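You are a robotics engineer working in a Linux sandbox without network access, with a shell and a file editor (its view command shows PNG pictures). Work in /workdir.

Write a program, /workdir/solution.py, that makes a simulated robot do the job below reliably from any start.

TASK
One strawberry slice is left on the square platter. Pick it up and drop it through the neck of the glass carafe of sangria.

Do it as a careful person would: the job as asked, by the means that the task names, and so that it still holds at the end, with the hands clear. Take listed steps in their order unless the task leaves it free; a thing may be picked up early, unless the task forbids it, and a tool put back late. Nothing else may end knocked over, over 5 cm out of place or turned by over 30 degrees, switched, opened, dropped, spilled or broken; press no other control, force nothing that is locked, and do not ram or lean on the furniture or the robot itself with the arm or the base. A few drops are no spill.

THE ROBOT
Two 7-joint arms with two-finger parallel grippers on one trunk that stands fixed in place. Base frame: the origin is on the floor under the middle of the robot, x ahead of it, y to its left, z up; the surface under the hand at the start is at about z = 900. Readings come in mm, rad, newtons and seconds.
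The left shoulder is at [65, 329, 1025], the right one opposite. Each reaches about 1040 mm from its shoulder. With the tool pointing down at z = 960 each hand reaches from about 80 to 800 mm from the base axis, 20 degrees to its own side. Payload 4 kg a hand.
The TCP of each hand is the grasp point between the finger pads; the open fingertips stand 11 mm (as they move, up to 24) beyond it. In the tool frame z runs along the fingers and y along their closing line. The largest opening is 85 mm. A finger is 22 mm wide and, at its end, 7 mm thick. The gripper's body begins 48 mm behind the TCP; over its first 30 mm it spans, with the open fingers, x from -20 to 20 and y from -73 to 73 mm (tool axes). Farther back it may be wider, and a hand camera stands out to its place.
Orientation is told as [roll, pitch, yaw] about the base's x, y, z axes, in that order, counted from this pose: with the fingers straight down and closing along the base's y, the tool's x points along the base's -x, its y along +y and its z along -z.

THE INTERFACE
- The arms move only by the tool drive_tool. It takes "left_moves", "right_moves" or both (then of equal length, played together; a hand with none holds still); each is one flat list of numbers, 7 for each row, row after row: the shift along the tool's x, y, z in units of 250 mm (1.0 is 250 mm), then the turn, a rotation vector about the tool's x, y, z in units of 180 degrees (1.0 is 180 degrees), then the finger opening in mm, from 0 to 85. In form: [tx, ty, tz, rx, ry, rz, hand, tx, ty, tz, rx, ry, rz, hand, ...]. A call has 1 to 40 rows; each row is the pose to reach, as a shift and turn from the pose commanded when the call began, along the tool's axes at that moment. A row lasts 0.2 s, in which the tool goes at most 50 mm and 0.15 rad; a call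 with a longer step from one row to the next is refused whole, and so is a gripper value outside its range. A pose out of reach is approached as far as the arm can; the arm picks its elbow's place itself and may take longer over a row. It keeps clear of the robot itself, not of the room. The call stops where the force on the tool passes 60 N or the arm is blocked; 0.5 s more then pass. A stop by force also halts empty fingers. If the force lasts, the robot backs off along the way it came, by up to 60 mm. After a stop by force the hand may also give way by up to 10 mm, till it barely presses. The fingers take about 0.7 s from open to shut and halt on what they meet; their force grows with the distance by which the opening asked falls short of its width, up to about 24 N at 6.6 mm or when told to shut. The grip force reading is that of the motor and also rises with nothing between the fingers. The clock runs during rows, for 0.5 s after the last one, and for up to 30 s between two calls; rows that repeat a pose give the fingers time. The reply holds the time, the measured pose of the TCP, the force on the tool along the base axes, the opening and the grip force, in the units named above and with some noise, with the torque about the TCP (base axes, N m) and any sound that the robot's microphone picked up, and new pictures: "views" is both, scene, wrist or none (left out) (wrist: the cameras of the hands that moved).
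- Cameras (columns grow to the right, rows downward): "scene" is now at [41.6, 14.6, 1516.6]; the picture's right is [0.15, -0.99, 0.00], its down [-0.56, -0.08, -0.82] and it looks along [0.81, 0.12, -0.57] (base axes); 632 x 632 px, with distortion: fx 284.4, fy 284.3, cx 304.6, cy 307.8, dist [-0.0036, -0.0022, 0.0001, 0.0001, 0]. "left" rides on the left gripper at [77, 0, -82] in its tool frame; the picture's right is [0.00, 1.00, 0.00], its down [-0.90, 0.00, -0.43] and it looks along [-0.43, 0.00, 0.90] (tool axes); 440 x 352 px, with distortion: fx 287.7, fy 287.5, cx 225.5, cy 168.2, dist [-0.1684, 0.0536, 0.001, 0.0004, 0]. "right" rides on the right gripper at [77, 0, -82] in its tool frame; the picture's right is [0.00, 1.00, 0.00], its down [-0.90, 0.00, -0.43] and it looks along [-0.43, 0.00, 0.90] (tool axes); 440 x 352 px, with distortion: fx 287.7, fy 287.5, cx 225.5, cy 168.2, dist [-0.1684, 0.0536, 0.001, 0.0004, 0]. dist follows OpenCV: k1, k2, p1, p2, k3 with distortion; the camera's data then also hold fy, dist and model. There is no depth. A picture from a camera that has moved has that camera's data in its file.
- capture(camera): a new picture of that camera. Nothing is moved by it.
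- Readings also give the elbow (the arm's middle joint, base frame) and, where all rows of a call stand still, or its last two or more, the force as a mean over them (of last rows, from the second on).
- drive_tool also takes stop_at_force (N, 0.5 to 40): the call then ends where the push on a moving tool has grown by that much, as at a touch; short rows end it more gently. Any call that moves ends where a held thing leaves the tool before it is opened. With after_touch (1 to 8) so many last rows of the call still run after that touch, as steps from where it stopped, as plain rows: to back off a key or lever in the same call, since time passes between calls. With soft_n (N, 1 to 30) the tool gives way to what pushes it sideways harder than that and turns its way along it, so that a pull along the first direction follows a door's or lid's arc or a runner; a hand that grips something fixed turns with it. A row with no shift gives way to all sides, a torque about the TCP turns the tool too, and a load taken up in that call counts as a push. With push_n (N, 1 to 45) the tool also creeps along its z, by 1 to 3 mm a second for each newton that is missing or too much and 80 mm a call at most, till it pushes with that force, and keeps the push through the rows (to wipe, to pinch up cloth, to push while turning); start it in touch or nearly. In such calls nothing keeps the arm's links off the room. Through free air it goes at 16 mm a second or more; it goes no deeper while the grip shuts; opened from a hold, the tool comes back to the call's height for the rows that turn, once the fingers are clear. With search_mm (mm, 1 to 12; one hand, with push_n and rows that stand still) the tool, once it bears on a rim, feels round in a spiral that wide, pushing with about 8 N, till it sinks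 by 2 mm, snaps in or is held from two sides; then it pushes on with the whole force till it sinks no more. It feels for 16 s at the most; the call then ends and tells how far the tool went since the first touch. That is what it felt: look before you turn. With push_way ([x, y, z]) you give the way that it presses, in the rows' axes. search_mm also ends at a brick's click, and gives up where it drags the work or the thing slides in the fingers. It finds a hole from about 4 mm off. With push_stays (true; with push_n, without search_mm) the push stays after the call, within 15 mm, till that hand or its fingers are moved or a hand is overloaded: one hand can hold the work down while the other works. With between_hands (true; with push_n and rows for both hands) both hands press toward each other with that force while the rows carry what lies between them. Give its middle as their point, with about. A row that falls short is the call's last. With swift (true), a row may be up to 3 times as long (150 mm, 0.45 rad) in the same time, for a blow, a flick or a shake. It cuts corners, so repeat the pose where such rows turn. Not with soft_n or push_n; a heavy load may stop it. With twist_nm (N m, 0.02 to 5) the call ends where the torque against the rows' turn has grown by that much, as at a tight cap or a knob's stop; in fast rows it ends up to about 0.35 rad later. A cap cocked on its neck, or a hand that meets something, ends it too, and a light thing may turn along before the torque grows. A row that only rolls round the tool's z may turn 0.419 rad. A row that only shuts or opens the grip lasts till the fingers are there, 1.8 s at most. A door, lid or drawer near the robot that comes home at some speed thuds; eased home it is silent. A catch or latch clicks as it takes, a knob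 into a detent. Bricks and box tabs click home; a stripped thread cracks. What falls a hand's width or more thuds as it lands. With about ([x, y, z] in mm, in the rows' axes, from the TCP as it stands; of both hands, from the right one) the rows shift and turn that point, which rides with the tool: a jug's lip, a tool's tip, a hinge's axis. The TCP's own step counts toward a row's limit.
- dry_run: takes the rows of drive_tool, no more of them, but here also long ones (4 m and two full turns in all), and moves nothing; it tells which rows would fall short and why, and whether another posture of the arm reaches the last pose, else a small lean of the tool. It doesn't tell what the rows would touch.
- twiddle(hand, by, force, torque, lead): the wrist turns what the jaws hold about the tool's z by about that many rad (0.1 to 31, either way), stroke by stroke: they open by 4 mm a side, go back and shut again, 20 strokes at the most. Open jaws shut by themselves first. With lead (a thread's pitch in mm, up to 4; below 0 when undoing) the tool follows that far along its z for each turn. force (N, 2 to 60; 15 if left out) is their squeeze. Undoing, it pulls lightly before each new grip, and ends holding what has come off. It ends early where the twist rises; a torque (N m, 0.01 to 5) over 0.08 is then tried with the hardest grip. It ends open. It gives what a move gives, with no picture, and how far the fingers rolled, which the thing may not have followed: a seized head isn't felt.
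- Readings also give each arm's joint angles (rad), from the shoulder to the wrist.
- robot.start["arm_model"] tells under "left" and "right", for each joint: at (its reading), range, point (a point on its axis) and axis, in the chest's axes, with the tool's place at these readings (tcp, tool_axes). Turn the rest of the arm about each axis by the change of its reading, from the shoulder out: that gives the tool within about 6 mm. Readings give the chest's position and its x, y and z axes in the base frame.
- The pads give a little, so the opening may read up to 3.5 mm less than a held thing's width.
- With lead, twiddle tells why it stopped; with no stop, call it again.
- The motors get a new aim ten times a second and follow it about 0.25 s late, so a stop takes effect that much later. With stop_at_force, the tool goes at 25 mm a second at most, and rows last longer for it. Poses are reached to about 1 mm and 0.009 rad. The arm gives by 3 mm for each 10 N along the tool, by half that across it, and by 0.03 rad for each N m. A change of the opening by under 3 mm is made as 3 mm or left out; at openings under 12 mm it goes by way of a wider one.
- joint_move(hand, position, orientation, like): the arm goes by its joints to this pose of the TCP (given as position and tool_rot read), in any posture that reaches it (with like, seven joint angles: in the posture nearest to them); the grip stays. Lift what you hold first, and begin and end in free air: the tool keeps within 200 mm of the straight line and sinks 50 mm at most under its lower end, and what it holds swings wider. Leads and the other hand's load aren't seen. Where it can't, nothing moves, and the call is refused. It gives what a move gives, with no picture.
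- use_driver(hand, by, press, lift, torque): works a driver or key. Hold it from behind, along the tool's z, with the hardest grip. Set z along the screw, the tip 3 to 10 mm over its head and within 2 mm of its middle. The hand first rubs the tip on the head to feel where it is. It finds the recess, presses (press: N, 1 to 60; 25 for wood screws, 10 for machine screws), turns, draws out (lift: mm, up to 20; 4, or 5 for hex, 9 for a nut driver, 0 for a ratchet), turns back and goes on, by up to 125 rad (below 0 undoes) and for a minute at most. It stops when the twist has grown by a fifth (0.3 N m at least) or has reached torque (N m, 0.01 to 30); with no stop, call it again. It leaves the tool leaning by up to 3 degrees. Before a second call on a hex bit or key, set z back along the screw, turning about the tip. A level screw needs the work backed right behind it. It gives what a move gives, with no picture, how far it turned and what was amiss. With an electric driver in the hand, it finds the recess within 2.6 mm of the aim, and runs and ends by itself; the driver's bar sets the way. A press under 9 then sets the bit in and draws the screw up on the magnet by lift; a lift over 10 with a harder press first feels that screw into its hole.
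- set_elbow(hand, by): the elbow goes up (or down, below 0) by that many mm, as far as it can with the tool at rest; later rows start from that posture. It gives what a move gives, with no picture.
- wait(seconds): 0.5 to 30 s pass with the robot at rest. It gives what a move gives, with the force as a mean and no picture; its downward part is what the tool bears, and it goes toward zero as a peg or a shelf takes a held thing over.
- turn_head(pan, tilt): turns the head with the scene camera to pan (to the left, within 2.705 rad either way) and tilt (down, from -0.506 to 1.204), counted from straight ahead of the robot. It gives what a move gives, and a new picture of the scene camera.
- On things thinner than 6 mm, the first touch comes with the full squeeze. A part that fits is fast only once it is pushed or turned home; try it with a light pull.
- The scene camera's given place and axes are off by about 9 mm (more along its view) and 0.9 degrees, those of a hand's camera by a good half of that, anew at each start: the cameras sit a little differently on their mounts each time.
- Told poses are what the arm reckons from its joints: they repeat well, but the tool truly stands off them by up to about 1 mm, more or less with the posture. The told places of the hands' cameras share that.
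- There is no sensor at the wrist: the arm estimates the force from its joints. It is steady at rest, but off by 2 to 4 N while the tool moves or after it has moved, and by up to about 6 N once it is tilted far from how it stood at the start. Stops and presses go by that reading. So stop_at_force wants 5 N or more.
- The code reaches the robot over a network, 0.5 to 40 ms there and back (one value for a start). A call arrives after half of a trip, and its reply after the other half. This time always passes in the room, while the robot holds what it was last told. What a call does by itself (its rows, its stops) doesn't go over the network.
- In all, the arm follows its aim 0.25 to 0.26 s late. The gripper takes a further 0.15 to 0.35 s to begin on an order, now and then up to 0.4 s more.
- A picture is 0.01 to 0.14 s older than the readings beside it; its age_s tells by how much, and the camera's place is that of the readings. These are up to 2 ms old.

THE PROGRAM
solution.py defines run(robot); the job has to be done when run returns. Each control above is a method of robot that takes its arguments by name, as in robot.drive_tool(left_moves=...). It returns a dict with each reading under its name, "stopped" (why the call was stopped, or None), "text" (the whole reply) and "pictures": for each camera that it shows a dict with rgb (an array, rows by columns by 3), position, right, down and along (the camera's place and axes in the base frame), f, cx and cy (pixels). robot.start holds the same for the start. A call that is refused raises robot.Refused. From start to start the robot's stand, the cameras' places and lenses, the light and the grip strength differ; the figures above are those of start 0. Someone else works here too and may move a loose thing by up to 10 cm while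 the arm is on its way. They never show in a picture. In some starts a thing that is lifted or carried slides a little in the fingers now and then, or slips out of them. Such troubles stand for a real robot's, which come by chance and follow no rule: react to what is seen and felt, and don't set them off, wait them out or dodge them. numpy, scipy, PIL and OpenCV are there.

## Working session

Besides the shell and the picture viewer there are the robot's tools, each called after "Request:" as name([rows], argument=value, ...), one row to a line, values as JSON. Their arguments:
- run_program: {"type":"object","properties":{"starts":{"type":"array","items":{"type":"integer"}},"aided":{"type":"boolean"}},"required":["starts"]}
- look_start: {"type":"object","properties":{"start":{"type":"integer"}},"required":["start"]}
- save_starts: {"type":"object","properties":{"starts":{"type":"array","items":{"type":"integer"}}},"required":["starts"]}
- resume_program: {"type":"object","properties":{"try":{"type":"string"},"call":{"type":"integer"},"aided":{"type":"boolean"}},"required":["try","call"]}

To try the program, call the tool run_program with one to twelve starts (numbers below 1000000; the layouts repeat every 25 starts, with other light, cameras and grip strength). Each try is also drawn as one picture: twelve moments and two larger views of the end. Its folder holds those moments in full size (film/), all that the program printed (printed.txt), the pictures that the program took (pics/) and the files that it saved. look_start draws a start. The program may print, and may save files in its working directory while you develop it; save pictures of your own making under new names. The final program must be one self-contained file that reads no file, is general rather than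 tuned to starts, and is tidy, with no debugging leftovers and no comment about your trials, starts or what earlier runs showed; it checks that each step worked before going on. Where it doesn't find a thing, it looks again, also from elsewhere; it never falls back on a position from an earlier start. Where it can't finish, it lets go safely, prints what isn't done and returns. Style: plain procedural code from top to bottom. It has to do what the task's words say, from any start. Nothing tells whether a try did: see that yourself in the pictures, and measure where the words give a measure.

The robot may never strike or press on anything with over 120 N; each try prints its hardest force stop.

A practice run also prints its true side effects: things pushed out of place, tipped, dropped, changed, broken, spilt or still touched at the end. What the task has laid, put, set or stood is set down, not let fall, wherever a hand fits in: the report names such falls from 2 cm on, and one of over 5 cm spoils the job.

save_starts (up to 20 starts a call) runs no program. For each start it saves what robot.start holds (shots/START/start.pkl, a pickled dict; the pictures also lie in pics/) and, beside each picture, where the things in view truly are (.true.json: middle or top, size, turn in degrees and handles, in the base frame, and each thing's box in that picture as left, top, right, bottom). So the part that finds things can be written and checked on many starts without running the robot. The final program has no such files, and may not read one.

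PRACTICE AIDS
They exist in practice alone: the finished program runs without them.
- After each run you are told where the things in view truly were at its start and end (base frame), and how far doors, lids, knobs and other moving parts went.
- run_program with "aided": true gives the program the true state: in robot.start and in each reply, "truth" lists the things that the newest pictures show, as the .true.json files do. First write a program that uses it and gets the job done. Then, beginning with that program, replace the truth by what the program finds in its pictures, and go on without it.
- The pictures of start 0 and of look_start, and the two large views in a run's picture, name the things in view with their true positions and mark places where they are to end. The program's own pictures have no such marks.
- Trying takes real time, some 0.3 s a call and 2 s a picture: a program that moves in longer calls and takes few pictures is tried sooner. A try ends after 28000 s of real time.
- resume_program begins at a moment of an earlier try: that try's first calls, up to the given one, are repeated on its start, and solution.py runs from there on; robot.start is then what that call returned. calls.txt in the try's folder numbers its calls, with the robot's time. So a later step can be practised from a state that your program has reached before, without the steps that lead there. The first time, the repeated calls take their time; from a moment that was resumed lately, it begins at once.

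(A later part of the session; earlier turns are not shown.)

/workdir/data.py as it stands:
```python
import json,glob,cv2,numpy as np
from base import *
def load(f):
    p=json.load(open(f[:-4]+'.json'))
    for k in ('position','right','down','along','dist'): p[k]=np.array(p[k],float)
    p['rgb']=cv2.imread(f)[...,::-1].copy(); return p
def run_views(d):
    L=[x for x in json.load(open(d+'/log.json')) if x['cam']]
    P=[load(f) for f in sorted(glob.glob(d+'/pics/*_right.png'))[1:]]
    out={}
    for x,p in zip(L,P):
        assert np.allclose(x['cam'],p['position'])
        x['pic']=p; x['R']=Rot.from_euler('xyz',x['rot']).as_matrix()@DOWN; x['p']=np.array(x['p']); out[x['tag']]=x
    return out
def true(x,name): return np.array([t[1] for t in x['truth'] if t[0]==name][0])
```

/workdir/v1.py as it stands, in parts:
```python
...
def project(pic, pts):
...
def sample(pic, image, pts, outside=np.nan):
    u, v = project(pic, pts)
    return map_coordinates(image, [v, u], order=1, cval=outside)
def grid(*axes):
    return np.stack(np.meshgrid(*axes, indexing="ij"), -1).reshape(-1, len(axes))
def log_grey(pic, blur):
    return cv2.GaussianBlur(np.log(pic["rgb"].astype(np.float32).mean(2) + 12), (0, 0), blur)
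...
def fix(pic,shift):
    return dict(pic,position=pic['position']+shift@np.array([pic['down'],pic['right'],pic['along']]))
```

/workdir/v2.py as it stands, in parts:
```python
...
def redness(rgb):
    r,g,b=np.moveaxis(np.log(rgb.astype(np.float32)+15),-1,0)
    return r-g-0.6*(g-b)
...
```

```bash
cd /workdir && cat > v3.py <<'EOF'
import numpy as np, cv2
from v2 import *
def circle(r,z,n):
    a=np.linspace(0,2*np.pi,n,endpoint=False)
    return np.stack([r*np.cos(a),r*np.sin(a),np.full(n,float(z))],1)
def hand_mask(pic,p,R,w):
    pts=[(x,s*y,z) for s in (-1,1) for x,y,z in ((19,w/2,25),(13,w/2+10,25),(14,w/2+14,-12),(22,w/2+36,-28),(22,75,-48),(-20,75,-48))]
    d=p+np.array(pts)@R.T
    u,v=project(dict(pic,dist=np.zeros(5)),d)
    m=np.zeros(pic['rgb'].shape[:2],np.uint8)
    cv2.fillConvexPoly(m,cv2.convexHull(np.stack([u,v],1).astype(np.int32)),1)
    return m>0
def fruit_score(pic,mask,C):
    red=np.clip(cv2.GaussianBlur(redness(pic['rgb']),(0,0),1.5)-0.1,0,0.3)*(pic['rgb'][...,0]>0.9*np.median(pic['rgb'][...,0]))
    red[mask]=0
    disc=np.vstack([circle(r,1030,n) for r,n in ((10,6),(22,12),(34,18),(45,18))])
    return sample(pic,red,C[:,None]+disc,0).mean(1)
def ring_score(pic,mask,C,blur=0.7,gap=1.2,n=72):
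    im=log_grey(pic,blur); im[mask]=np.nan
    out=[]
    for r,z in ((33,1076),(50.5,1119)):
        d=sample(pic,im,C[:,None]+circle(r+gap,z,n))-sample(pic,im,C[:,None]+circle(r-gap,z,n))
        out.append(np.nan_to_num(np.clip(d,-.3,.3)).mean(1))
    return np.array(out)
EOF
cat > t8.py <<'EOF'
from data import *; from v3 import *; import pickle,time
cal=pickle.load(open('calib.pkl','rb'))
ims=[]
for d in sorted(glob.glob('runs/006_*')):
    V=run_views(d); row=[]
    c=true(V['carafe1190'],'sangria carafe')*[1,1,0]
    for tag in ('up','carafe1190','carafe1175','carafe1165','carafe1133','open','end'):
        x=V[tag]; pic=fix(x['pic'],cal[d]); m=hand_mask(pic,x['p'],x['R'],x['w'])
        t=time.time()
        a=np.arange(-130,131,2.); C=c+grid(a,a,[0])
        F=fruit_score(pic,m,C); S=ring_score(pic,m,C,1.2,1.8,48); T=S.sum(0)
        f=C[F.argmax()]-c; b=T.argmax(); far=np.linalg.norm(C-C[b],axis=1)>15
        a=np.arange(-5,5.1,.7); C2=C[b]+grid(a,a,np.arange(-12,12.1,1.5)); S2=ring_score(pic,m,C2); b2=S2.sum(0).argmax()
        print(d[-1],f'{tag:11s} fruit {F.max():.3f} {f[:2]} at true {F[len(C)//2]:.3f} ring {T[b]:.3f} {(C[b]-c)[:2]} 2nd {T[far].max():.3f} fine {np.round(C2[b2]-c,1)} {np.round(S2[:,b2],2)} {time.time()-t:.1f}s')
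        im=pic['rgb'][...,::-1].copy(); im[m]=im[m]//2+[0,60,0]
        for r,z in ((33,1076),(50.5,1119)):
            for u,v in zip(*project(pic,C2[b2]+circle(r,z,24))): cv2.circle(im,(int(round(u)),int(round(v))),1,(255,255,0),-1)
        row.append(im)
    ims.append(np.hstack([row[i] for i in (0,1,3,4)]))
cv2.imwrite('z.png',np.vstack(ims[1:5]))
EOF
python3 t8.py
```

```text
0 up          fruit 0.120 [ -6. -16.] at true 0.103 ring 0.253 [-2.  0.] 2nd 0.179 fine [-0.7 -0.1 -1.5] [0.08 0.17] 0.5s
0 carafe1190  fruit 0.117 [ 2. 10.] at true 0.092 ring 0.367 [2. 0.] 2nd 0.132 fine [ 0.5 -0.1  0. ] [0.22 0.17] 0.3s
0 carafe1175  fruit 0.076 [24. 12.] at true 0.051 ring 0.282 [2. 0.] 2nd 0.139 fine [ 1.9 -0.1 -1.5] [0.12 0.17] 0.4s
0 carafe1165  fruit 0.029 [24. 60.] at true 0.007 ring 0.171 [2. 0.] 2nd 0.161 fine [ 1.9  1.3 -3. ] [0.06 0.13] 0.3s
0 carafe1133  fruit 0.026 [48. 28.] at true 0.008 ring 0.174 [2. 0.] 2nd 0.135 fine [ 1.9  0.6 -1.5] [0.07 0.13] 0.3s
0 open        fruit 0.026 [ 4. 38.] at true 0.006 ring 0.182 [2. 0.] 2nd 0.143 fine [ 1.2 -0.1  0. ] [0.06 0.13] 0.3s
0 end         fruit 0.129 [-10.  -4.] at true 0.106 ring 0.316 [ 0. -2.] 2nd 0.177 fine [ 2.7  0.  -6. ] [0.14 0.16] 0.4s
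1 up          fruit 0.127 [-4.  6.] at true 0.109 ring 0.252 [-2.  4.] 2nd 0.192 fine [ 2.8  5.3 -9. ] [0.13 0.12] 0.4s
1 carafe1190  fruit 0.119 [6. 2.] at true 0.095 ring 0.368 [0. 4.] 2nd 0.138 fine [ 1.3  3.2 -1.5] [0.2 0.2] 0.4s
1 carafe1175  fruit 0.083 [6. 2.] at true 0.065 ring 0.293 [2. 4.] 2nd 0.163 fine [ 1.9  3.2 -1.5] [0.12 0.19] 0.3s
1 carafe1165  fruit 0.037 [24. 52.] at true 0.015 ring 0.186 [2. 4.] 2nd 0.170 fine [ 1.9  3.2 -3. ] [0.07 0.14] 0.3s
1 carafe1133  fruit 0.029 [42. 42.] at true 0.016 ring 0.180 [2. 4.] 2nd 0.128 fine [  5.4   2.5 -10.5] [0.1  0.12] 0.3s
1 open        fruit 0.059 [22. 42.] at true 0.013 ring 0.168 [2. 2.] 2nd 0.124 fine [ 1.9  2.6 -1.5] [0.05 0.13] 0.3s
1 end         fruit 0.126 [-4. 22.] at true 0.100 ring 0.308 [0. 4.] 2nd 0.177 fine [ 0.6  3.9 -1.5] [0.13 0.21] 0.3s
3 up          fruit 0.131 [-20.  14.] at true 0.109 ring 0.172 [-72. -12.] 2nd 0.171 fine [-67.2 -11.4   7.5] [0.07 0.08] 0.3s
3 carafe1190  fruit 0.123 [ 0. 12.] at true 0.101 ring 0.321 [-2.  0.] 2nd 0.125 fine [-0.7  1.3 -3. ] [0.19 0.13] 0.3s
3 carafe1175  fruit 0.072 [14. 34.] at true 0.054 ring 0.216 [0. 2.] 2nd 0.123 fine [ 0.6  1.2 -3. ] [0.09 0.17] 0.3s
3 carafe1165  fruit 0.029 [22. 50.] at true 0.009 ring 0.127 [22. 60.] 2nd 0.124 fine [22.6 62.  -4.5] [0.06 0.04] 0.3s
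3 carafe1133  fruit 0.025 [46. 28.] at true 0.011 ring 0.186 [0. 0.] 2nd 0.111 fine [ 2.  2. -6.] [0.06 0.13] 0.3s
3 open        fruit 0.039 [16. 40.] at true 0.018 ring 0.117 [66. 26.] 2nd 0.105 fine [68.  25.9 -1.5] [0.04 0.06] 0.3s
3 end         fruit 0.136 [12. 18.] at true 0.121 ring 0.277 [-2.  0.] 2nd 0.155 fine [ 0.   2.  -4.5] [0.11 0.18] 0.3s
4 up          fruit 0.133 [-20.   8.] at true 0.112 ring 0.220 [0. 0.] 2nd 0.192 fine [ 2.7 -0.1 -6. ] [0.1  0.14] 0.3s
4 carafe1190  fruit 0.134 [6. 2.] at true 0.118 ring 0.347 [0. 2.] 2nd 0.141 fine [ 1.3  1.2 -1.5] [0.19 0.19] 0.3s
4 carafe1175  fruit 0.101 [26. 14.] at true 0.077 ring 0.308 [2. 2.] 2nd 0.160 fine [ 2.6  1.9 -3. ] [0.14 0.17] 0.3s
4 carafe1165  fruit 0.059 [36. 50.] at true 0.019 ring 0.214 [2. 4.] 2nd 0.134 fine [ 1.9  2.5 -1.5] [0.08 0.14] 0.4s
4 carafe1133  fruit 0.051 [36. 52.] at true 0.025 ring 0.187 [2. 4.] 2nd 0.128 fine [ 4.   1.8 -9. ] [0.09 0.11] 0.3s
4 open        fruit 0.047 [24. 52.] at true 0.017 ring 0.187 [2. 4.] 2nd 0.122 fine [ 4.   1.8 -7.5] [0.08 0.11] 0.3s
4 end         fruit 0.138 [-6.  2.] at true 0.121 ring 0.299 [0. 0.] 2nd 0.164 fine [ 0.6  0.6 -1.5] [0.12 0.18] 0.3s
5 up          fruit 0.125 [-6.  0.] at true 0.103 ring 0.180 [-66. -10.] 2nd 0.173 fine [-71.  -13.6   0. ] [0.11 0.05] 0.3s
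5 carafe1190  fruit 0.122 [6. 4.] at true 0.103 ring 0.331 [0. 2.] 2nd 0.137 fine [-0.8  1.2  0. ] [0.18 0.15] 0.3s
5 carafe1175  fruit 0.074 [24. 14.] at true 0.052 ring 0.257 [0. 2.] 2nd 0.130 fine [ 1.3  1.9 -3. ] [0.11 0.17] 0.3s
5 carafe1165  fruit 0.037 [34. 54.] at true 0.007 ring 0.147 [0. 2.] 2nd 0.129 fine [ 0.6  2.6 -1.5] [0.05 0.12] 0.3s
5 carafe1133  fruit 0.033 [ 6. 52.] at true 0.016 ring 0.181 [0. 2.] 2nd 0.107 fine [ 4.1  1.2 -9. ] [0.09 0.11] 0.3s
5 open        fruit 0.042 [58. 28.] at true 0.025 ring 0.115 [0. 0.] 2nd 0.109 fine [  4.8   3.4 -10.5] [0.06 0.1 ] 0.3s
5 end         fruit 0.133 [16.  6.] at true 0.122 ring 0.295 [0. 2.] 2nd 0.175 fine [-0.1  1.9 -1.5] [0.12 0.17] 0.3s
6 up          fruit 0.131 [ -2. -12.] at true 0.121 ring 0.194 [0. 0.] 2nd 0.182 fine [ 4.1  0.6 -6. ] [0.08 0.15] 0.3s
6 carafe1190  fruit 0.130 [ 4. 10.] at true 0.101 ring 0.330 [4. 0.] 2nd 0.151 fine [2.5 0.6 0. ] [0.22 0.17] 0.3s
6 carafe1175  fruit 0.077 [20.  2.] at true 0.054 ring 0.262 [2. 2.] 2nd 0.140 fine [ 2.6  1.2 -1.5] [0.11 0.18] 0.3s
6 carafe1165  fruit 0.021 [20. 42.] at true 0.001 ring 0.135 [2. 2.] 2nd 0.125 fine [  6.1   1.2 -12. ] [0.07 0.12] 0.3s
6 carafe1133  fruit 0.021 [32. 40.] at true 0.005 ring 0.194 [2. 2.] 2nd 0.121 fine [ 2.6  1.2 -1.5] [0.07 0.14] 0.3s
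6 open        fruit 0.033 [36. 32.] at true 0.008 ring 0.142 [2. 0.] 2nd 0.121 fine [1.9 0.6 0. ] [0.04 0.12] 0.3s
6 end         fruit 0.144 [6. 4.] at true 0.133 ring 0.317 [2. 0.] 2nd 0.166 fine [ 3.3  0.6 -1.5] [0.13 0.18] 0.3s
7 up          fruit 0.122 [ -8. -14.] at true 0.112 ring 0.210 [-2.  2.] 2nd 0.166 fine [ 0.   1.2 -4.5] [0.08 0.14] 0.3s
7 carafe1190  fruit 0.122 [6. 4.] at true 0.099 ring 0.358 [0. 2.] 2nd 0.136 fine [ 0.6  1.9 -1.5] [0.21 0.17] 0.3s
7 carafe1175  fruit 0.077 [4. 0.] at true 0.058 ring 0.252 [0. 0.] 2nd 0.148 fine [ 2.7  1.3 -4.5] [0.12 0.16] 0.3s
7 carafe1165  fruit 0.026 [ 6. 42.] at true 0.005 ring 0.157 [28. 66.] 2nd 0.149 fine [28.6 66.6  0. ] [0.09 0.07] 0.3s
7 carafe1133  fruit 0.026 [22.  6.] at true 0.018 ring 0.145 [2. 4.] 2nd 0.122 fine [ 1.2  1.1 -1.5] [0.08 0.12] 0.3s
7 open        fruit 0.028 [24. 40.] at true 0.011 ring 0.128 [46. 76.] 2nd 0.121 fine [41.7 73.8  3. ] [0.08 0.06] 0.3s
7 end         fruit 0.115 [ 6. 14.] at true 0.098 ring 0.286 [-2.  0.] 2nd 0.171 fine [ 0.   1.3 -3. ] [0.13 0.19] 0.3s
8 up          fruit 0.136 [-18.   6.] at true 0.119 ring 0.211 [-50.  -6.] 2nd 0.179 fine [-50.1  -6.1   0. ] [0.1  0.09] 0.3s
8 carafe1190  fruit 0.136 [8. 0.] at true 0.109 ring 0.360 [ 2. -2.] 2nd 0.127 fine [ 1.2 -0.7  0. ] [0.2  0.15] 0.3s
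8 carafe1175  fruit 0.086 [10.  2.] at true 0.060 ring 0.308 [2. 0.] 2nd 0.147 fine [ 1.9 -0.8 -1.5] [0.11 0.19] 0.3s
8 carafe1165  fruit 0.039 [22. 58.] at true 0.011 ring 0.187 [2. 0.] 2nd 0.141 fine [ 3.3 -0.1 -3. ] [0.08 0.14] 0.3s
8 carafe1133  fruit 0.030 [36. 58.] at true 0.014 ring 0.229 [2. 0.] 2nd 0.127 fine [ 2.6 -0.1 -1.5] [0.09 0.13] 0.3s
8 open        fruit 0.026 [30. 16.] at true 0.005 ring 0.182 [2. 0.] 2nd 0.120 fine [ 2.6 -0.1 -1.5] [0.06 0.13] 0.3s
8 end         fruit 0.141 [-6.  8.] at true 0.106 ring 0.305 [ 0. -2.] 2nd 0.161 fine [ 1.3 -0.7 -1.5] [0.12 0.18] 0.3s
```

View /workdir/z.png

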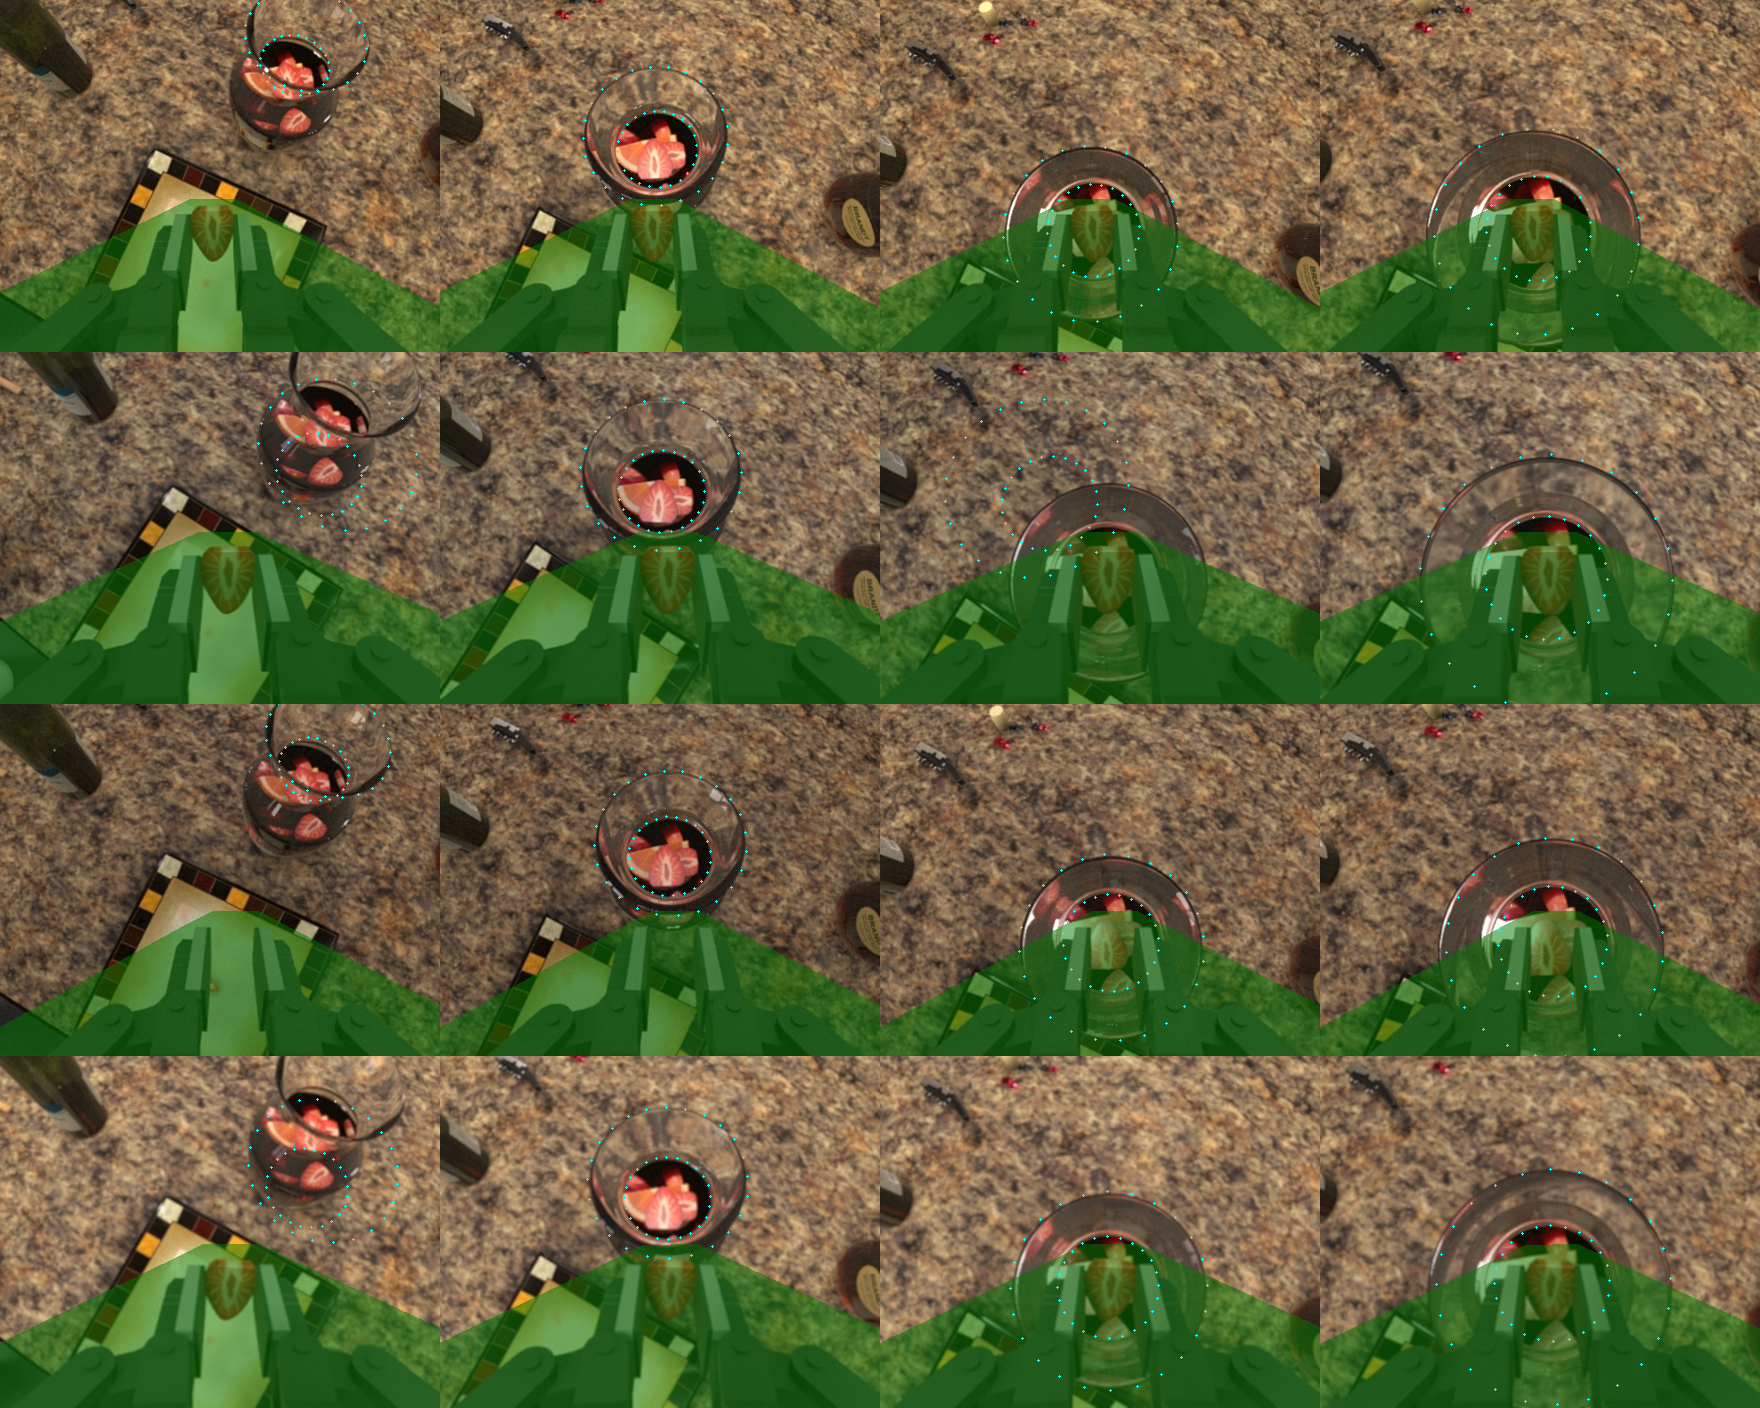

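```bash
cd /workdir && cat >> v3.py <<'EOF'
def hand_mask(pic,p,R,w):
    m=np.zeros(pic['rgb'].shape[:2],np.uint8)
    boxes=[((-18,18),(-w/2,w/2),(14,25))]
    for s in (-1,1):
        boxes+=[((-12,12),(s*w/2,s*(w/2+12)),(-25,25)),((-15,15),(s*w/2,s*75),(-60,-20))]
    for b in boxes:
        u,v=project(dict(pic,dist=np.zeros(5)),p+grid(*b)@R.T)
        cv2.fillConvexPoly(m,cv2.convexHull(np.stack([u,v],1).astype(np.int32)),1)
    return m>0
def ring_score2(pic,mask,C,blur=0.7,gap=1.2,n=72,mode=0):
    im=log_grey(pic,blur); im[mask]=np.nan
    out=[]
    for r,z in ((33,1076),(50.5,1119)):
        S=lambda rr,da=0: sample(pic,im,C[:,None]+circle(rr,z,n)@np.array([[np.cos(da),np.sin(da),0],[-np.sin(da),np.cos(da),0],[0,0,1]]))
        d=S(r+gap)-S(r-gap)
        if mode==0: e=np.clip(d,-.3,.3)
        if mode==1: e=np.clip(d,-.15,.15)*2
        if mode==2: e=np.clip(d,-.3,.3)-np.minimum(np.abs(S(r,gap/r)-S(r,-gap/r)),.3)*0.7+0.05
        if mode==3: e=np.minimum(np.abs(d),.3)-np.minimum(np.abs(S(r,gap/r)-S(r,-gap/r)),.3)
        if mode==4:
            t=S(r,gap/r)-S(r,-gap/r); e=0.3*(d*np.abs(d)-t*t*0.5)/(d*d+t*t+0.01)
        out.append(np.nan_to_num(e).mean(1))
    return np.array(out)
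EOF
cat > t9.py <<'EOF'
from data import *; from v3 import *; import pickle,time
cal=pickle.load(open('calib.pkl','rb'))
res={}; ims=[]
for d in sorted(glob.glob('runs/006_*')):
    V=run_views(d); row=[]
    c=true(V['carafe1190'],'sangria carafe')*[1,1,0]
    for tag in ('up','carafe1190','carafe1175','carafe1165','carafe1133','end'):
        x=V[tag]; pic=fix(x['pic'],cal[d]); m=hand_mask(pic,x['p'],x['R'],x['w'])
        a=np.arange(-110,111,2.); C=c+grid(a,a,[0]); near=np.linalg.norm(C-c,axis=1)<8; far=np.linalg.norm(C-c,axis=1)>15
        F=fruit_score(pic,m,C)
        for mode in range(5):
            for bl,gap in ((1.2,1.8),(0.8,1.2)):
                T=ring_score2(pic,m,C,bl,gap,64,mode).sum(0)
                res.setdefault((mode,bl,0),{}).setdefault(tag,[]).append((T[near].max(),T[far].max()))
                T=T+F
                res.setdefault((mode,bl,1),{}).setdefault(tag,[]).append((T[near].max(),T[far].max()))
        if tag=='carafe1165':
            im=pic['rgb'][...,::-1].copy(); im[m]=im[m]//2+[0,60,0]; ims.append(im)
cv2.imwrite('z.png',np.vstack([np.hstack(ims[:4]),np.hstack(ims[4:])]))
for k,v in res.items():
    print(k,' | '.join('%s %.2f/%.2f r%.2f'%(t[-4:],np.array(a)[:,0].min(),np.array(a)[:,1].max(),min(p/q for p,q in a)) for t,a in v.items()))
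EOF
python3 t9.py
```

```text
(0, 1.2, 0) up 0.16/0.21 r0.81 | 1190 0.33/0.15 r2.36 | 1175 0.26/0.17 r1.95 | 1165 0.14/0.16 r1.25 | 1133 0.18/0.13 r1.50 | end 0.28/0.17 r1.71
(0, 1.2, 1) up 0.27/0.27 r1.03 | 1190 0.43/0.24 r1.90 | 1175 0.31/0.24 r1.66 | 1165 0.16/0.19 r1.14 | 1133 0.20/0.15 r1.52 | end 0.38/0.25 r1.65
(0, 0.8, 0) up 0.12/0.18 r0.90 | 1190 0.27/0.12 r2.62 | 1175 0.23/0.13 r2.03 | 1165 0.14/0.14 r1.21 | 1133 0.14/0.12 r1.44 | end 0.23/0.14 r1.63
(0, 0.8, 1) up 0.24/0.24 r1.03 | 1190 0.38/0.22 r1.91 | 1175 0.29/0.20 r1.69 | 1165 0.16/0.15 r1.24 | 1133 0.18/0.14 r1.51 | end 0.33/0.22 r1.61
(1, 1.2, 0) up 0.18/0.26 r0.72 | 1190 0.36/0.20 r1.80 | 1175 0.28/0.20 r1.40 | 1165 0.16/0.23 r0.87 | 1133 0.20/0.17 r1.22 | end 0.30/0.24 r1.39
(1, 1.2, 1) up 0.29/0.30 r1.00 | 1190 0.46/0.29 r1.60 | 1175 0.33/0.28 r1.42 | 1165 0.18/0.24 r0.93 | 1133 0.23/0.19 r1.30 | end 0.42/0.29 r1.54
(1, 0.8, 0) up 0.15/0.23 r0.77 | 1190 0.28/0.18 r1.89 | 1175 0.24/0.19 r1.47 | 1165 0.15/0.20 r0.94 | 1133 0.16/0.16 r1.07 | end 0.26/0.20 r1.48
(1, 0.8, 1) up 0.26/0.28 r0.96 | 1190 0.39/0.27 r1.75 | 1175 0.29/0.24 r1.40 | 1165 0.17/0.21 r0.99 | 1133 0.19/0.17 r1.21 | end 0.36/0.26 r1.48
(2, 1.2, 0) up 0.11/0.16 r0.79 | 1190 0.29/0.08 r3.63 | 1175 0.21/0.09 r2.50 | 1165 0.11/0.08 r1.63 | 1133 0.14/0.07 r1.89 | end 0.22/0.11 r2.19
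(2, 1.2, 1) up 0.23/0.20 r1.17 | 1190 0.39/0.15 r2.81 | 1175 0.26/0.17 r2.24 | 1165 0.12/0.11 r1.53 | 1133 0.15/0.09 r1.67 | end 0.34/0.19 r1.89
(2, 0.8, 0) up 0.10/0.14 r0.88 | 1190 0.24/0.09 r3.35 | 1175 0.21/0.09 r2.58 | 1165 0.10/0.08 r1.68 | 1133 0.11/0.07 r1.77 | end 0.19/0.12 r1.83
(2, 0.8, 1) up 0.20/0.19 r1.09 | 1190 0.35/0.15 r2.54 | 1175 0.27/0.15 r2.20 | 1165 0.12/0.10 r1.54 | 1133 0.15/0.09 r1.76 | end 0.30/0.19 r1.76
(3, 1.2, 0) up 0.09/0.15 r0.64 | 1190 0.24/0.11 r2.56 | 1175 0.18/0.10 r1.94 | 1165 0.10/0.10 r1.14 | 1133 0.12/0.11 r1.27 | end 0.17/0.14 r1.42
(3, 1.2, 1) up 0.22/0.25 r0.89 | 1190 0.34/0.22 r1.78 | 1175 0.23/0.17 r1.61 | 1165 0.12/0.11 r1.16 | 1133 0.15/0.13 r1.23 | end 0.29/0.21 r1.48
(3, 0.8, 0) up 0.10/0.14 r0.70 | 1190 0.25/0.10 r2.79 | 1175 0.20/0.10 r2.12 | 1165 0.09/0.08 r1.39 | 1133 0.12/0.09 r1.35 | end 0.18/0.12 r1.54
(3, 0.8, 1) up 0.21/0.24 r0.87 | 1190 0.35/0.20 r1.78 | 1175 0.26/0.17 r1.77 | 1165 0.11/0.11 r1.26 | 1133 0.14/0.11 r1.46 | end 0.30/0.20 r1.49
(4, 1.2, 0) up 0.07/0.13 r0.73 | 1190 0.28/0.05 r5.66 | 1175 0.20/0.07 r3.06 | 1165 0.10/0.06 r1.87 | 1133 0.12/0.06 r2.41 | end 0.19/0.09 r2.54
(4, 1.2, 1) up 0.19/0.18 r1.10 | 1190 0.38/0.12 r3.10 | 1175 0.25/0.13 r2.49 | 1165 0.11/0.08 r1.60 | 1133 0.14/0.08 r2.12 | end 0.31/0.16 r2.14
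(4, 0.8, 0) up 0.06/0.11 r0.79 | 1190 0.23/0.04 r6.07 | 1175 0.19/0.07 r2.83 | 1165 0.09/0.05 r2.03 | 1133 0.11/0.05 r2.20 | end 0.16/0.08 r2.13
(4, 0.8, 1) up 0.17/0.17 r1.05 | 1190 0.34/0.13 r2.67 | 1175 0.24/0.13 r2.53 | 1165 0.11/0.07 r1.72 | 1133 0.13/0.07 r2.11 | end 0.27/0.15 r1.85
```

View /workdir/z.png

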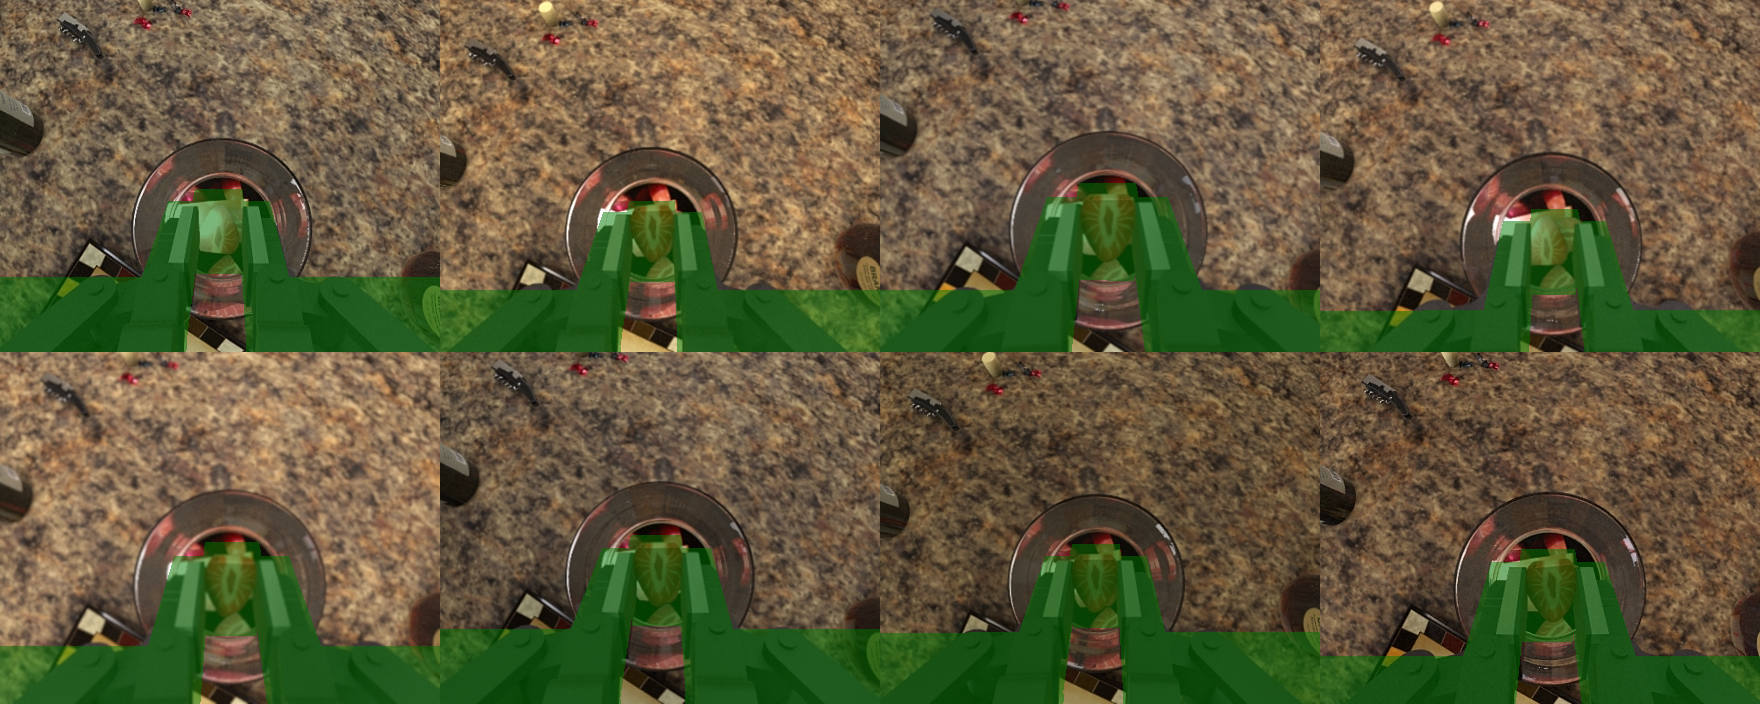

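```bash
cd /workdir && cat >> v3.py <<'EOF'
def spot(pic,mask,C):
    rgb=cv2.GaussianBlur(pic['rgb'].astype(np.float32),(0,0),0.8)
    level=np.median(rgb[...,0])
    fruit=np.clip((redness(rgb)-0.1)/0.25,0,1)*(rgb[...,0]>0.8*level)*~mask
    dark=np.clip(2-rgb[...,1]/(0.3*level),0,1)*~mask
    disc=np.vstack([circle(r,1030,n) for r,n in ((10,6),(22,12),(34,18),(45,18))])
    body=np.vstack([circle(r,z,10) for r,z in ((20,930),(30,960),(40,990))])
    return sample(pic,fruit,C[:,None]+disc,0).mean(1), sample(pic,np.maximum(dark,fruit),C[:,None]+body,0).mean(1)
EOF
cat > t10.py <<'EOF'
from data import *; from v3 import *; import pickle
out=[]
C=grid(np.arange(250,1000,5.),np.arange(-500,700,5.),[0])
for s in range(60):
    pic=load(f'shots/{s}/pics/000_scene.png'); T=json.load(open(f'shots/{s}/pics/000_scene.true.json'))
    T=T if isinstance(T,list) else T['things']
    t=np.array([x['centre'] for x in T if x['name']=='sangria carafe'][0])
    F,D=spot(pic,np.zeros(pic['rgb'].shape[:2],bool),C); S=F*D; b=S.argmax(); far=np.linalg.norm(C-C[b],axis=1)>110
    b2=np.argmax(S*far)
    out.append([*(C[b]-t)[:2],F[b],D[b],S[b],S[b2],*C[b2][:2]])
print(np.round(np.percentile(out,[0,5,50,95,100],axis=0),2))
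cal=pickle.load(open('calib.pkl','rb'))
for d in sorted(glob.glob('runs/006_*')):
    V=run_views(d); c=true(V['carafe1190'],'sangria carafe')*[1,1,0]; line=''
    views=[('sc',load(f),None) for f in sorted(glob.glob(d+'/pics/*_scene.png'))[1:]]+[(t,fix(V[t]['pic'],cal[d]),V[t]) for t in ('up','carafe1190','carafe1175','carafe1165','end')]
    for tag,pic,x in views:
        m=hand_mask(pic,x['p'],x['R'],x['w']) if x else np.zeros(pic['rgb'].shape[:2],bool)
        F,D=spot(pic,m,C); S=F*D; b=S.argmax(); far=np.linalg.norm(C-C[b],axis=1)>110
        line+=f' {tag[-4:]} {(C[b]-c)[:2].astype(int)} {S[b]:.2f}/{(S*far).max():.2f}'
    print(line)
EOF
python3 t10.py
```

```text
[[-4.0000e+01 -2.0000e+01  3.7000e-01  8.4000e-01  3.3000e-01  5.0000e-02
   2.5000e+02 -3.2500e+02]
 [-3.0250e+01 -1.5250e+01  3.9000e-01  8.7000e-01  3.5000e-01  6.0000e-02
   2.6975e+02 -2.8150e+02]
 [-1.5000e+01  0.0000e+00  4.6000e-01  9.2000e-01  4.2000e-01  8.0000e-02
   3.0250e+02 -5.7500e+01]
 [ 1.0250e+01  1.5000e+01  5.3000e-01  9.5000e-01  4.9000e-01  2.6000e-01
   7.8575e+02  6.8025e+02]
 [ 2.5000e+01  2.0000e+01  5.3000e-01  9.8000e-01  5.2000e-01  3.7000e-01
   8.1500e+02  6.9000e+02]]
 sc [-20   0] 0.35/0.12 sc [-20   5] 0.24/0.13 up [-10   0] 0.28/0.01 1190 [20 10] 0.33/0.00 1175 [30 20] 0.18/0.00 1165 [-70 -45] 0.05/0.03 end [-10  -5] 0.33/0.02
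 sc [0 0] 0.48/0.18 sc [0 5] 0.37/0.17 up [-5  5] 0.36/0.02 1190 [5 5] 0.34/0.01 1175 [40 15] 0.18/0.01 1165 [30 65] 0.06/0.04 end [0 0] 0.37/0.02
 sc [-25  15] 0.36/0.07 sc [-30  20] 0.30/0.07 up [-10  10] 0.35/0.02 1190 [10 10] 0.34/0.01 1175 [40 30] 0.16/0.01 1165 [-65 -55] 0.04/0.03 end [ 0 20] 0.40/0.02
 sc [ 0 20] 0.41/0.29 sc [-10  20] 0.26/0.24 up [ -5 -15] 0.36/0.01 1190 [10  5] 0.39/0.01 1175 [25 15] 0.27/0.01 1165 [35 50] 0.14/0.02 end [-15  15] 0.37/0.02
 sc [-15  10] 0.38/0.07 sc [-25  15] 0.31/0.03 up [-10  10] 0.42/0.02 1190 [10 10] 0.34/0.00 1175 [40 15] 0.17/0.01 1165 [35 55] 0.07/0.03 end [15  5] 0.39/0.02
 sc [-15 -10] 0.40/0.06 sc [-15   0] 0.27/0.05 up [ -5 -10] 0.36/0.02 1190 [15 10] 0.38/0.00 1175 [35 25] 0.18/0.01 1165 [-75 -40] 0.05/0.02 end [-5 -5] 0.42/0.02
 sc [-20 -15] 0.40/0.13 sc [-25 -10] 0.29/0.13 up [0 0] 0.30/0.01 1190 [20 10] 0.33/0.01 1175 [30 20] 0.18/0.01 1165 [-80 -15] 0.04/0.03 end [15  5] 0.34/0.01
 sc [10  0] 0.46/0.07 sc [10  0] 0.32/0.01 up [-5  0] 0.37/0.01 1190 [15 10] 0.37/0.01 1175 [30 15] 0.21/0.01 1165 [40 50] 0.06/0.03 end [-5 10] 0.39/0.02
```

```bash
cd /workdir && cat > t11.py <<'EOF'
import pickle,numpy as np,collections,json
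c=collections.Counter(); cc=collections.Counter()
for s in range(60):
    d=pickle.load(open(f'shots/{s}/start.pkl','rb'))
    c[(tuple(np.round(d['right_position'],-1)),tuple(np.round(d['right_joint angles'],1)),tuple(np.round(d['right_elbow'],-1)), 'L',tuple(np.round(d['left_position'],-1)),tuple(np.round(d['left_elbow'],-1)))]+=1
    T=json.load(open(f'shots/{s}/pics/000_scene.true.json')); T=T if isinstance(T,list) else T['things']
    cc[tuple((x['name'],tuple(np.round(x['centre'],-0))) for x in T if x['name'] in('strawberry slice','sangria carafe'))]+=1
f=lambda k: str(k).replace('np.float64','').replace('.0)',')').replace('(','').replace(')','')
for k,v in sorted(c.items()): print(v,f(k))
for k,v in cc.items(): print(v,f(k))
print(d['arm_model']['right']['range'])
print([(x['name'],x['centre'],x.get('size')) for x in T])
EOF
python3 t11.py; cat runs/006_start1/printed.txt | grep '^go' | cut -c1-330 | head -20
```

```text
1 370, -340, 1130, -1.9, -0.3, -1.4, 1.6, -0.3, 1.6, -2.7, 90, -200, 1420, 'L', 370, 340, 1130, 100, 170, 1410
1 370, -340, 1130, -1.9, -0.3, -1.4, 1.6, -0.3, 1.6, -2.7, 90, -200, 1420, 'L', 370, 340, 1130, 100, 180, 1410
2 370, -340, 1130, -1.9, -0.3, -1.4, 1.6, -0.3, 1.6, -2.7, 90, -200, 1420, 'L', 370, 340, 1130, 100, 190, 1420
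3 370, -340, 1130, -1.9, -0.3, -1.4, 1.6, -0.3, 1.6, -2.7, 90, -200, 1420, 'L', 370, 340, 1130, 120, 520, 1390
3 370, -340, 1130, -1.9, -0.3, -1.4, 1.6, -0.3, 1.6, -2.7, 90, -200, 1420, 'L', 370, 340, 1130, 130, 520, 1390
1 370, -340, 1130, -1.9, -0.3, -1.4, 1.6, -0.3, 1.6, -2.6, 90, -190, 1420, 'L', 370, 340, 1130, 80, 220, 1430
1 370, -340, 1130, -1.9, -0.3, -1.4, 1.6, -0.3, 1.6, -2.6, 90, -190, 1420, 'L', 370, 340, 1130, 140, 540, 1380
2 370, -340, 1130, 1.4, -0.1, 1.3, 1.6, 0.1, 1.6, 3, 60, -380, 1440, 'L', 370, 330, 1130, 100, 190, 1420
1 370, -340, 1130, 1.4, -0.1, 1.3, 1.6, 0.1, 1.6, 3, 60, -380, 1440, 'L', 370, 330, 1130, 110, 510, 1400
7 370, -340, 1130, 1.4, -0.1, 1.3, 1.6, 0.1, 1.6, 3, 60, -380, 1440, 'L', 370, 340, 1130, 100, 190, 1420
2 370, -340, 1130, 1.4, -0.1, 1.3, 1.6, 0.1, 1.6, 3, 60, -380, 1440, 'L', 370, 340, 1130, 110, 510, 1400
1 370, -340, 1130, 1.8, -0.5, 1.2, 1.6, 0.5, 1.7, 2.6, 120, -510, 1400, 'L', 370, 330, 1130, 100, 190, 1420
1 370, -340, 1130, 1.8, -0.5, 1.2, 1.6, 0.5, 1.7, 2.6, 120, -510, 1400, 'L', 370, 340, 1130, 80, 230, 1430
2 370, -340, 1130, 1.8, -0.5, 1.2, 1.6, 0.5, 1.7, 2.6, 120, -510, 1400, 'L', 370, 340, 1130, 90, 190, 1420
4 370, -340, 1130, 1.8, -0.5, 1.2, 1.6, 0.5, 1.7, 2.6, 120, -510, 1400, 'L', 370, 340, 1130, 100, 180, 1420
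5 370, -340, 1130, 1.8, -0.5, 1.2, 1.6, 0.5, 1.7, 2.6, 120, -510, 1400, 'L', 370, 340, 1130, 100, 190, 1420
5 370, -340, 1130, 1.8, -0.5, 1.2, 1.6, 0.5, 1.7, 2.6, 120, -510, 1400, 'L', 370, 340, 1130, 110, 500, 1410
1 370, -340, 1130, 1.8, -0.5, 1.2, 1.6, 0.5, 1.7, 2.6, 120, -510, 1400, 'L', 370, 340, 1130, 120, 510, 1400
6 370, -340, 1130, 1.8, -0.5, 1.2, 1.6, 0.5, 1.7, 2.6, 120, -510, 1400, 'L', 370, 340, 1130, 140, 540, 1380
7 370, -340, 1130, 1.8, -0.5, 1.2, 1.6, 0.5, 1.7, 2.6, 120, -510, 1400, 'L', 370, 340, 1130, 170, 560, 1360
1 370, -340, 1130, 1.8, -0.5, 1.2, 1.6, 0.5, 1.7, 2.6, 120, -510, 1400, 'L', 500, 340, 1130, 200, 240, 1410
1 370, -330, 1130, -1.9, -0.3, -1.4, 1.6, -0.3, 1.6, -2.7, 90, -200, 1420, 'L', 370, 340, 1130, 130, 520, 1390
1 370, -330, 1130, 1.4, -0.1, 1.3, 1.6, 0.1, 1.6, 3, 60, -380, 1440, 'L', 370, 340, 1130, 100, 190, 1420
1 370, -330, 1130, 1.8, -0.5, 1.2, 1.6, 0.5, 1.7, 2.6, 120, -510, 1400, 'L', 370, 340, 1130, 80, 230, 1430
16 'strawberry slice', 420, 48, 911, 'sangria carafe', 660, 50, 1009
21 'strawberry slice', 420, -52, 911, 'sangria carafe', 660, -50, 1009
23 'strawberry slice', 420, -2, 911, 'sangria carafe', 660, 0, 1009
[[-3.05433, 3.05433], [-2.19911, 2.19911], [-3.05433, 3.05433], [0.03491, 2.53073], [-3.05433, 3.05433], [-2.04204, 2.04204], [-3.05433, 3.05433]]
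[('strawberry slice', [420.0, 48.0, 911.0], [31.0, 23.0, 7.0]), ('sangria carafe', [660.0, 50.0, 1009.0], [124.0, 124.0, 218.0]), ('red wine bottle', [604.0, 370.0, 1049.0], [75.0, 74.0, 298.0]), ('square platter', [420.0, 50.0, 914.0], [262.0, 272.0, 27.0]), ('brandy cap', [725.0, -224.0, 1126.0], [33.0, 33.0, 24.0]), ('brandy bottle', [725.0, -224.0, 1017.0], [118.0, 78.0, 235.0]), ('wooden spoon', [552.0, 650.0, 908.0], [299.0, 48.0, 16.0]), ('serving drawer', [476.0, 115.0, 761.0], None)]
go [ 420.  -52. 1100.] -> [ 420.6  -51.4 1100.3] rot err 0.005 w 42.4 g 0.0 F [-0.9, 0.7, -0.7] None [1.398, 0.579, 1.379, 1.295, -0.572, 1.696, 1.431] [110.8, -99.0, 1373.0] t 6.4
go [ 420.  -52. 1000.] -> [419.8 -52.2 999.2] rot err 0.004 w 42.4 g 0.1 F [-0.3, 0.4, 0.1] None [1.424, 0.661, 1.34, 1.557, -0.646, 1.44, 1.522] [109.1, -70.9, 1353.1] t 7.8
go [420. -52. 950.] -> [419.7 -51.7 950. ] rot err 0.006 w 42.4 g 0.1 F [-0.4, 0.9, 0.1] None [1.407, 0.716, 1.299, 1.653, -0.712, 1.332, 1.581] [115.9, -55.0, 1339.0] t 8.7
go [420. -52. 945.] -> [420.8 -51.7 945.7] rot err 0.008 w 42.4 g 0.0 F [-0.5, 1.0, 0.1] None [1.403, 0.723, 1.29, 1.653, -0.712, 1.325, 1.587] [117.0, -53.0, 1336.0] t 9.4
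go [420. -52. 922.] -> [419.2 -52.1 929.5] rot err 0.004 w 42.4 g 0.1 F [0.2, 1.5, 0.5] stopped in row 11 (right hand): the force on the tool changed by as much as was asked; the commanded pose now lies on the row's line, as far along as the tool got [1.396, 0.735, 1.265, 1.686, -0.728, 1.283, 1.592] [120.1, -49.0, 1332.9] t 12.
go [419.2 -52.1 932. ] -> [419.4 -51.9 931.6] rot err 0.004 w 42.4 g 0.1 F [-0.2, 1.5, -1.0] None [1.396, 0.733, 1.267, 1.682, -0.724, 1.286, 1.59] [119.1, -50.2, 1334.0] t 12.9
go [419.4 -51.9 971.6] -> [419.1 -52.  972.1] rot err 0.003 w 19.6 g 0.2 F [-1.3, 0.3, -0.8] None [1.415, 0.682, 1.307, 1.614, -0.668, 1.37, 1.545] [112.0, -65.0, 1348.0] t 19.2
go [ 480.  -52. 1190.] -> [ 480.6  -51.7 1189.8] rot err 0.002 w 19.6 g 0.3 F [0.9, -0.7, -2.4] None [1.85, 0.59, 2.033, 1.602, -0.881, 1.255, 0.586] [8.2, -96.1, 1370.9] t 22.1
go [ 587.6  -84.  1190. ] -> [ 587.4  -83.6 1189.5] rot err 0.002 w 19.6 g 0.2 F [0.3, 0.1, -0.9] None [1.375, 0.564, 1.686, 1.4, -0.958, 1.262, 0.661] [117.0, -107.0, 1376.9] t 24.2
go [ 619.3  -69.1 1175. ] -> [ 619.1  -68.6 1174.5] rot err 0.003 w 19.6 g 0.5 F [-1.4, -1.1, -1.7] None [1.258, 0.618, 1.581, 1.332, -1.005, 1.251, 0.646] [147.9, -97.1, 1364.1] t 25.1
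go [ 649.1  -55.1 1165. ] -> [ 649.1  -56.5 1166.1] rot err 0.002 w 19.6 g 0.1 F [-0.3, -0.4, -1.8] None [1.157, 0.677, 1.522, 1.244, -1.063, 1.267, 0.625] [178.0, -89.1, 1349.0] t 26.8
go [ 649.1  -55.1 1133. ] -> [ 648.8  -54.2 1132.6] rot err 0.007 w 19.6 g 0.0 F [1.2, -0.4, -0.9] None [1.187, 0.695, 1.501, 1.344, -1.084, 1.182, 0.668] [173.1, -80.0, 1344.0] t 27.8
go [ 649.1  -55.1 1190. ] -> [ 650.   -56.1 1190. ] rot err 0.003 w 34.4 g 0.0 F [0.0, -0.7, -2.4] None [1.133, 0.665, 1.529, 1.166, -1.047, 1.321, 0.581] [183.1, -95.0, 1352.0] t 30.8
go [ 524.2 -113.7 1200. ] -> [ 523.3 -113.5 1199.8] rot err 0.008 w 34.4 g 0.0 F [0.9, 0.7, -0.6] None [1.679, 0.485, 1.951, 1.567, -0.862, 1.243, 0.705] [51.9, -128.0, 1393.8] t 32.3
```

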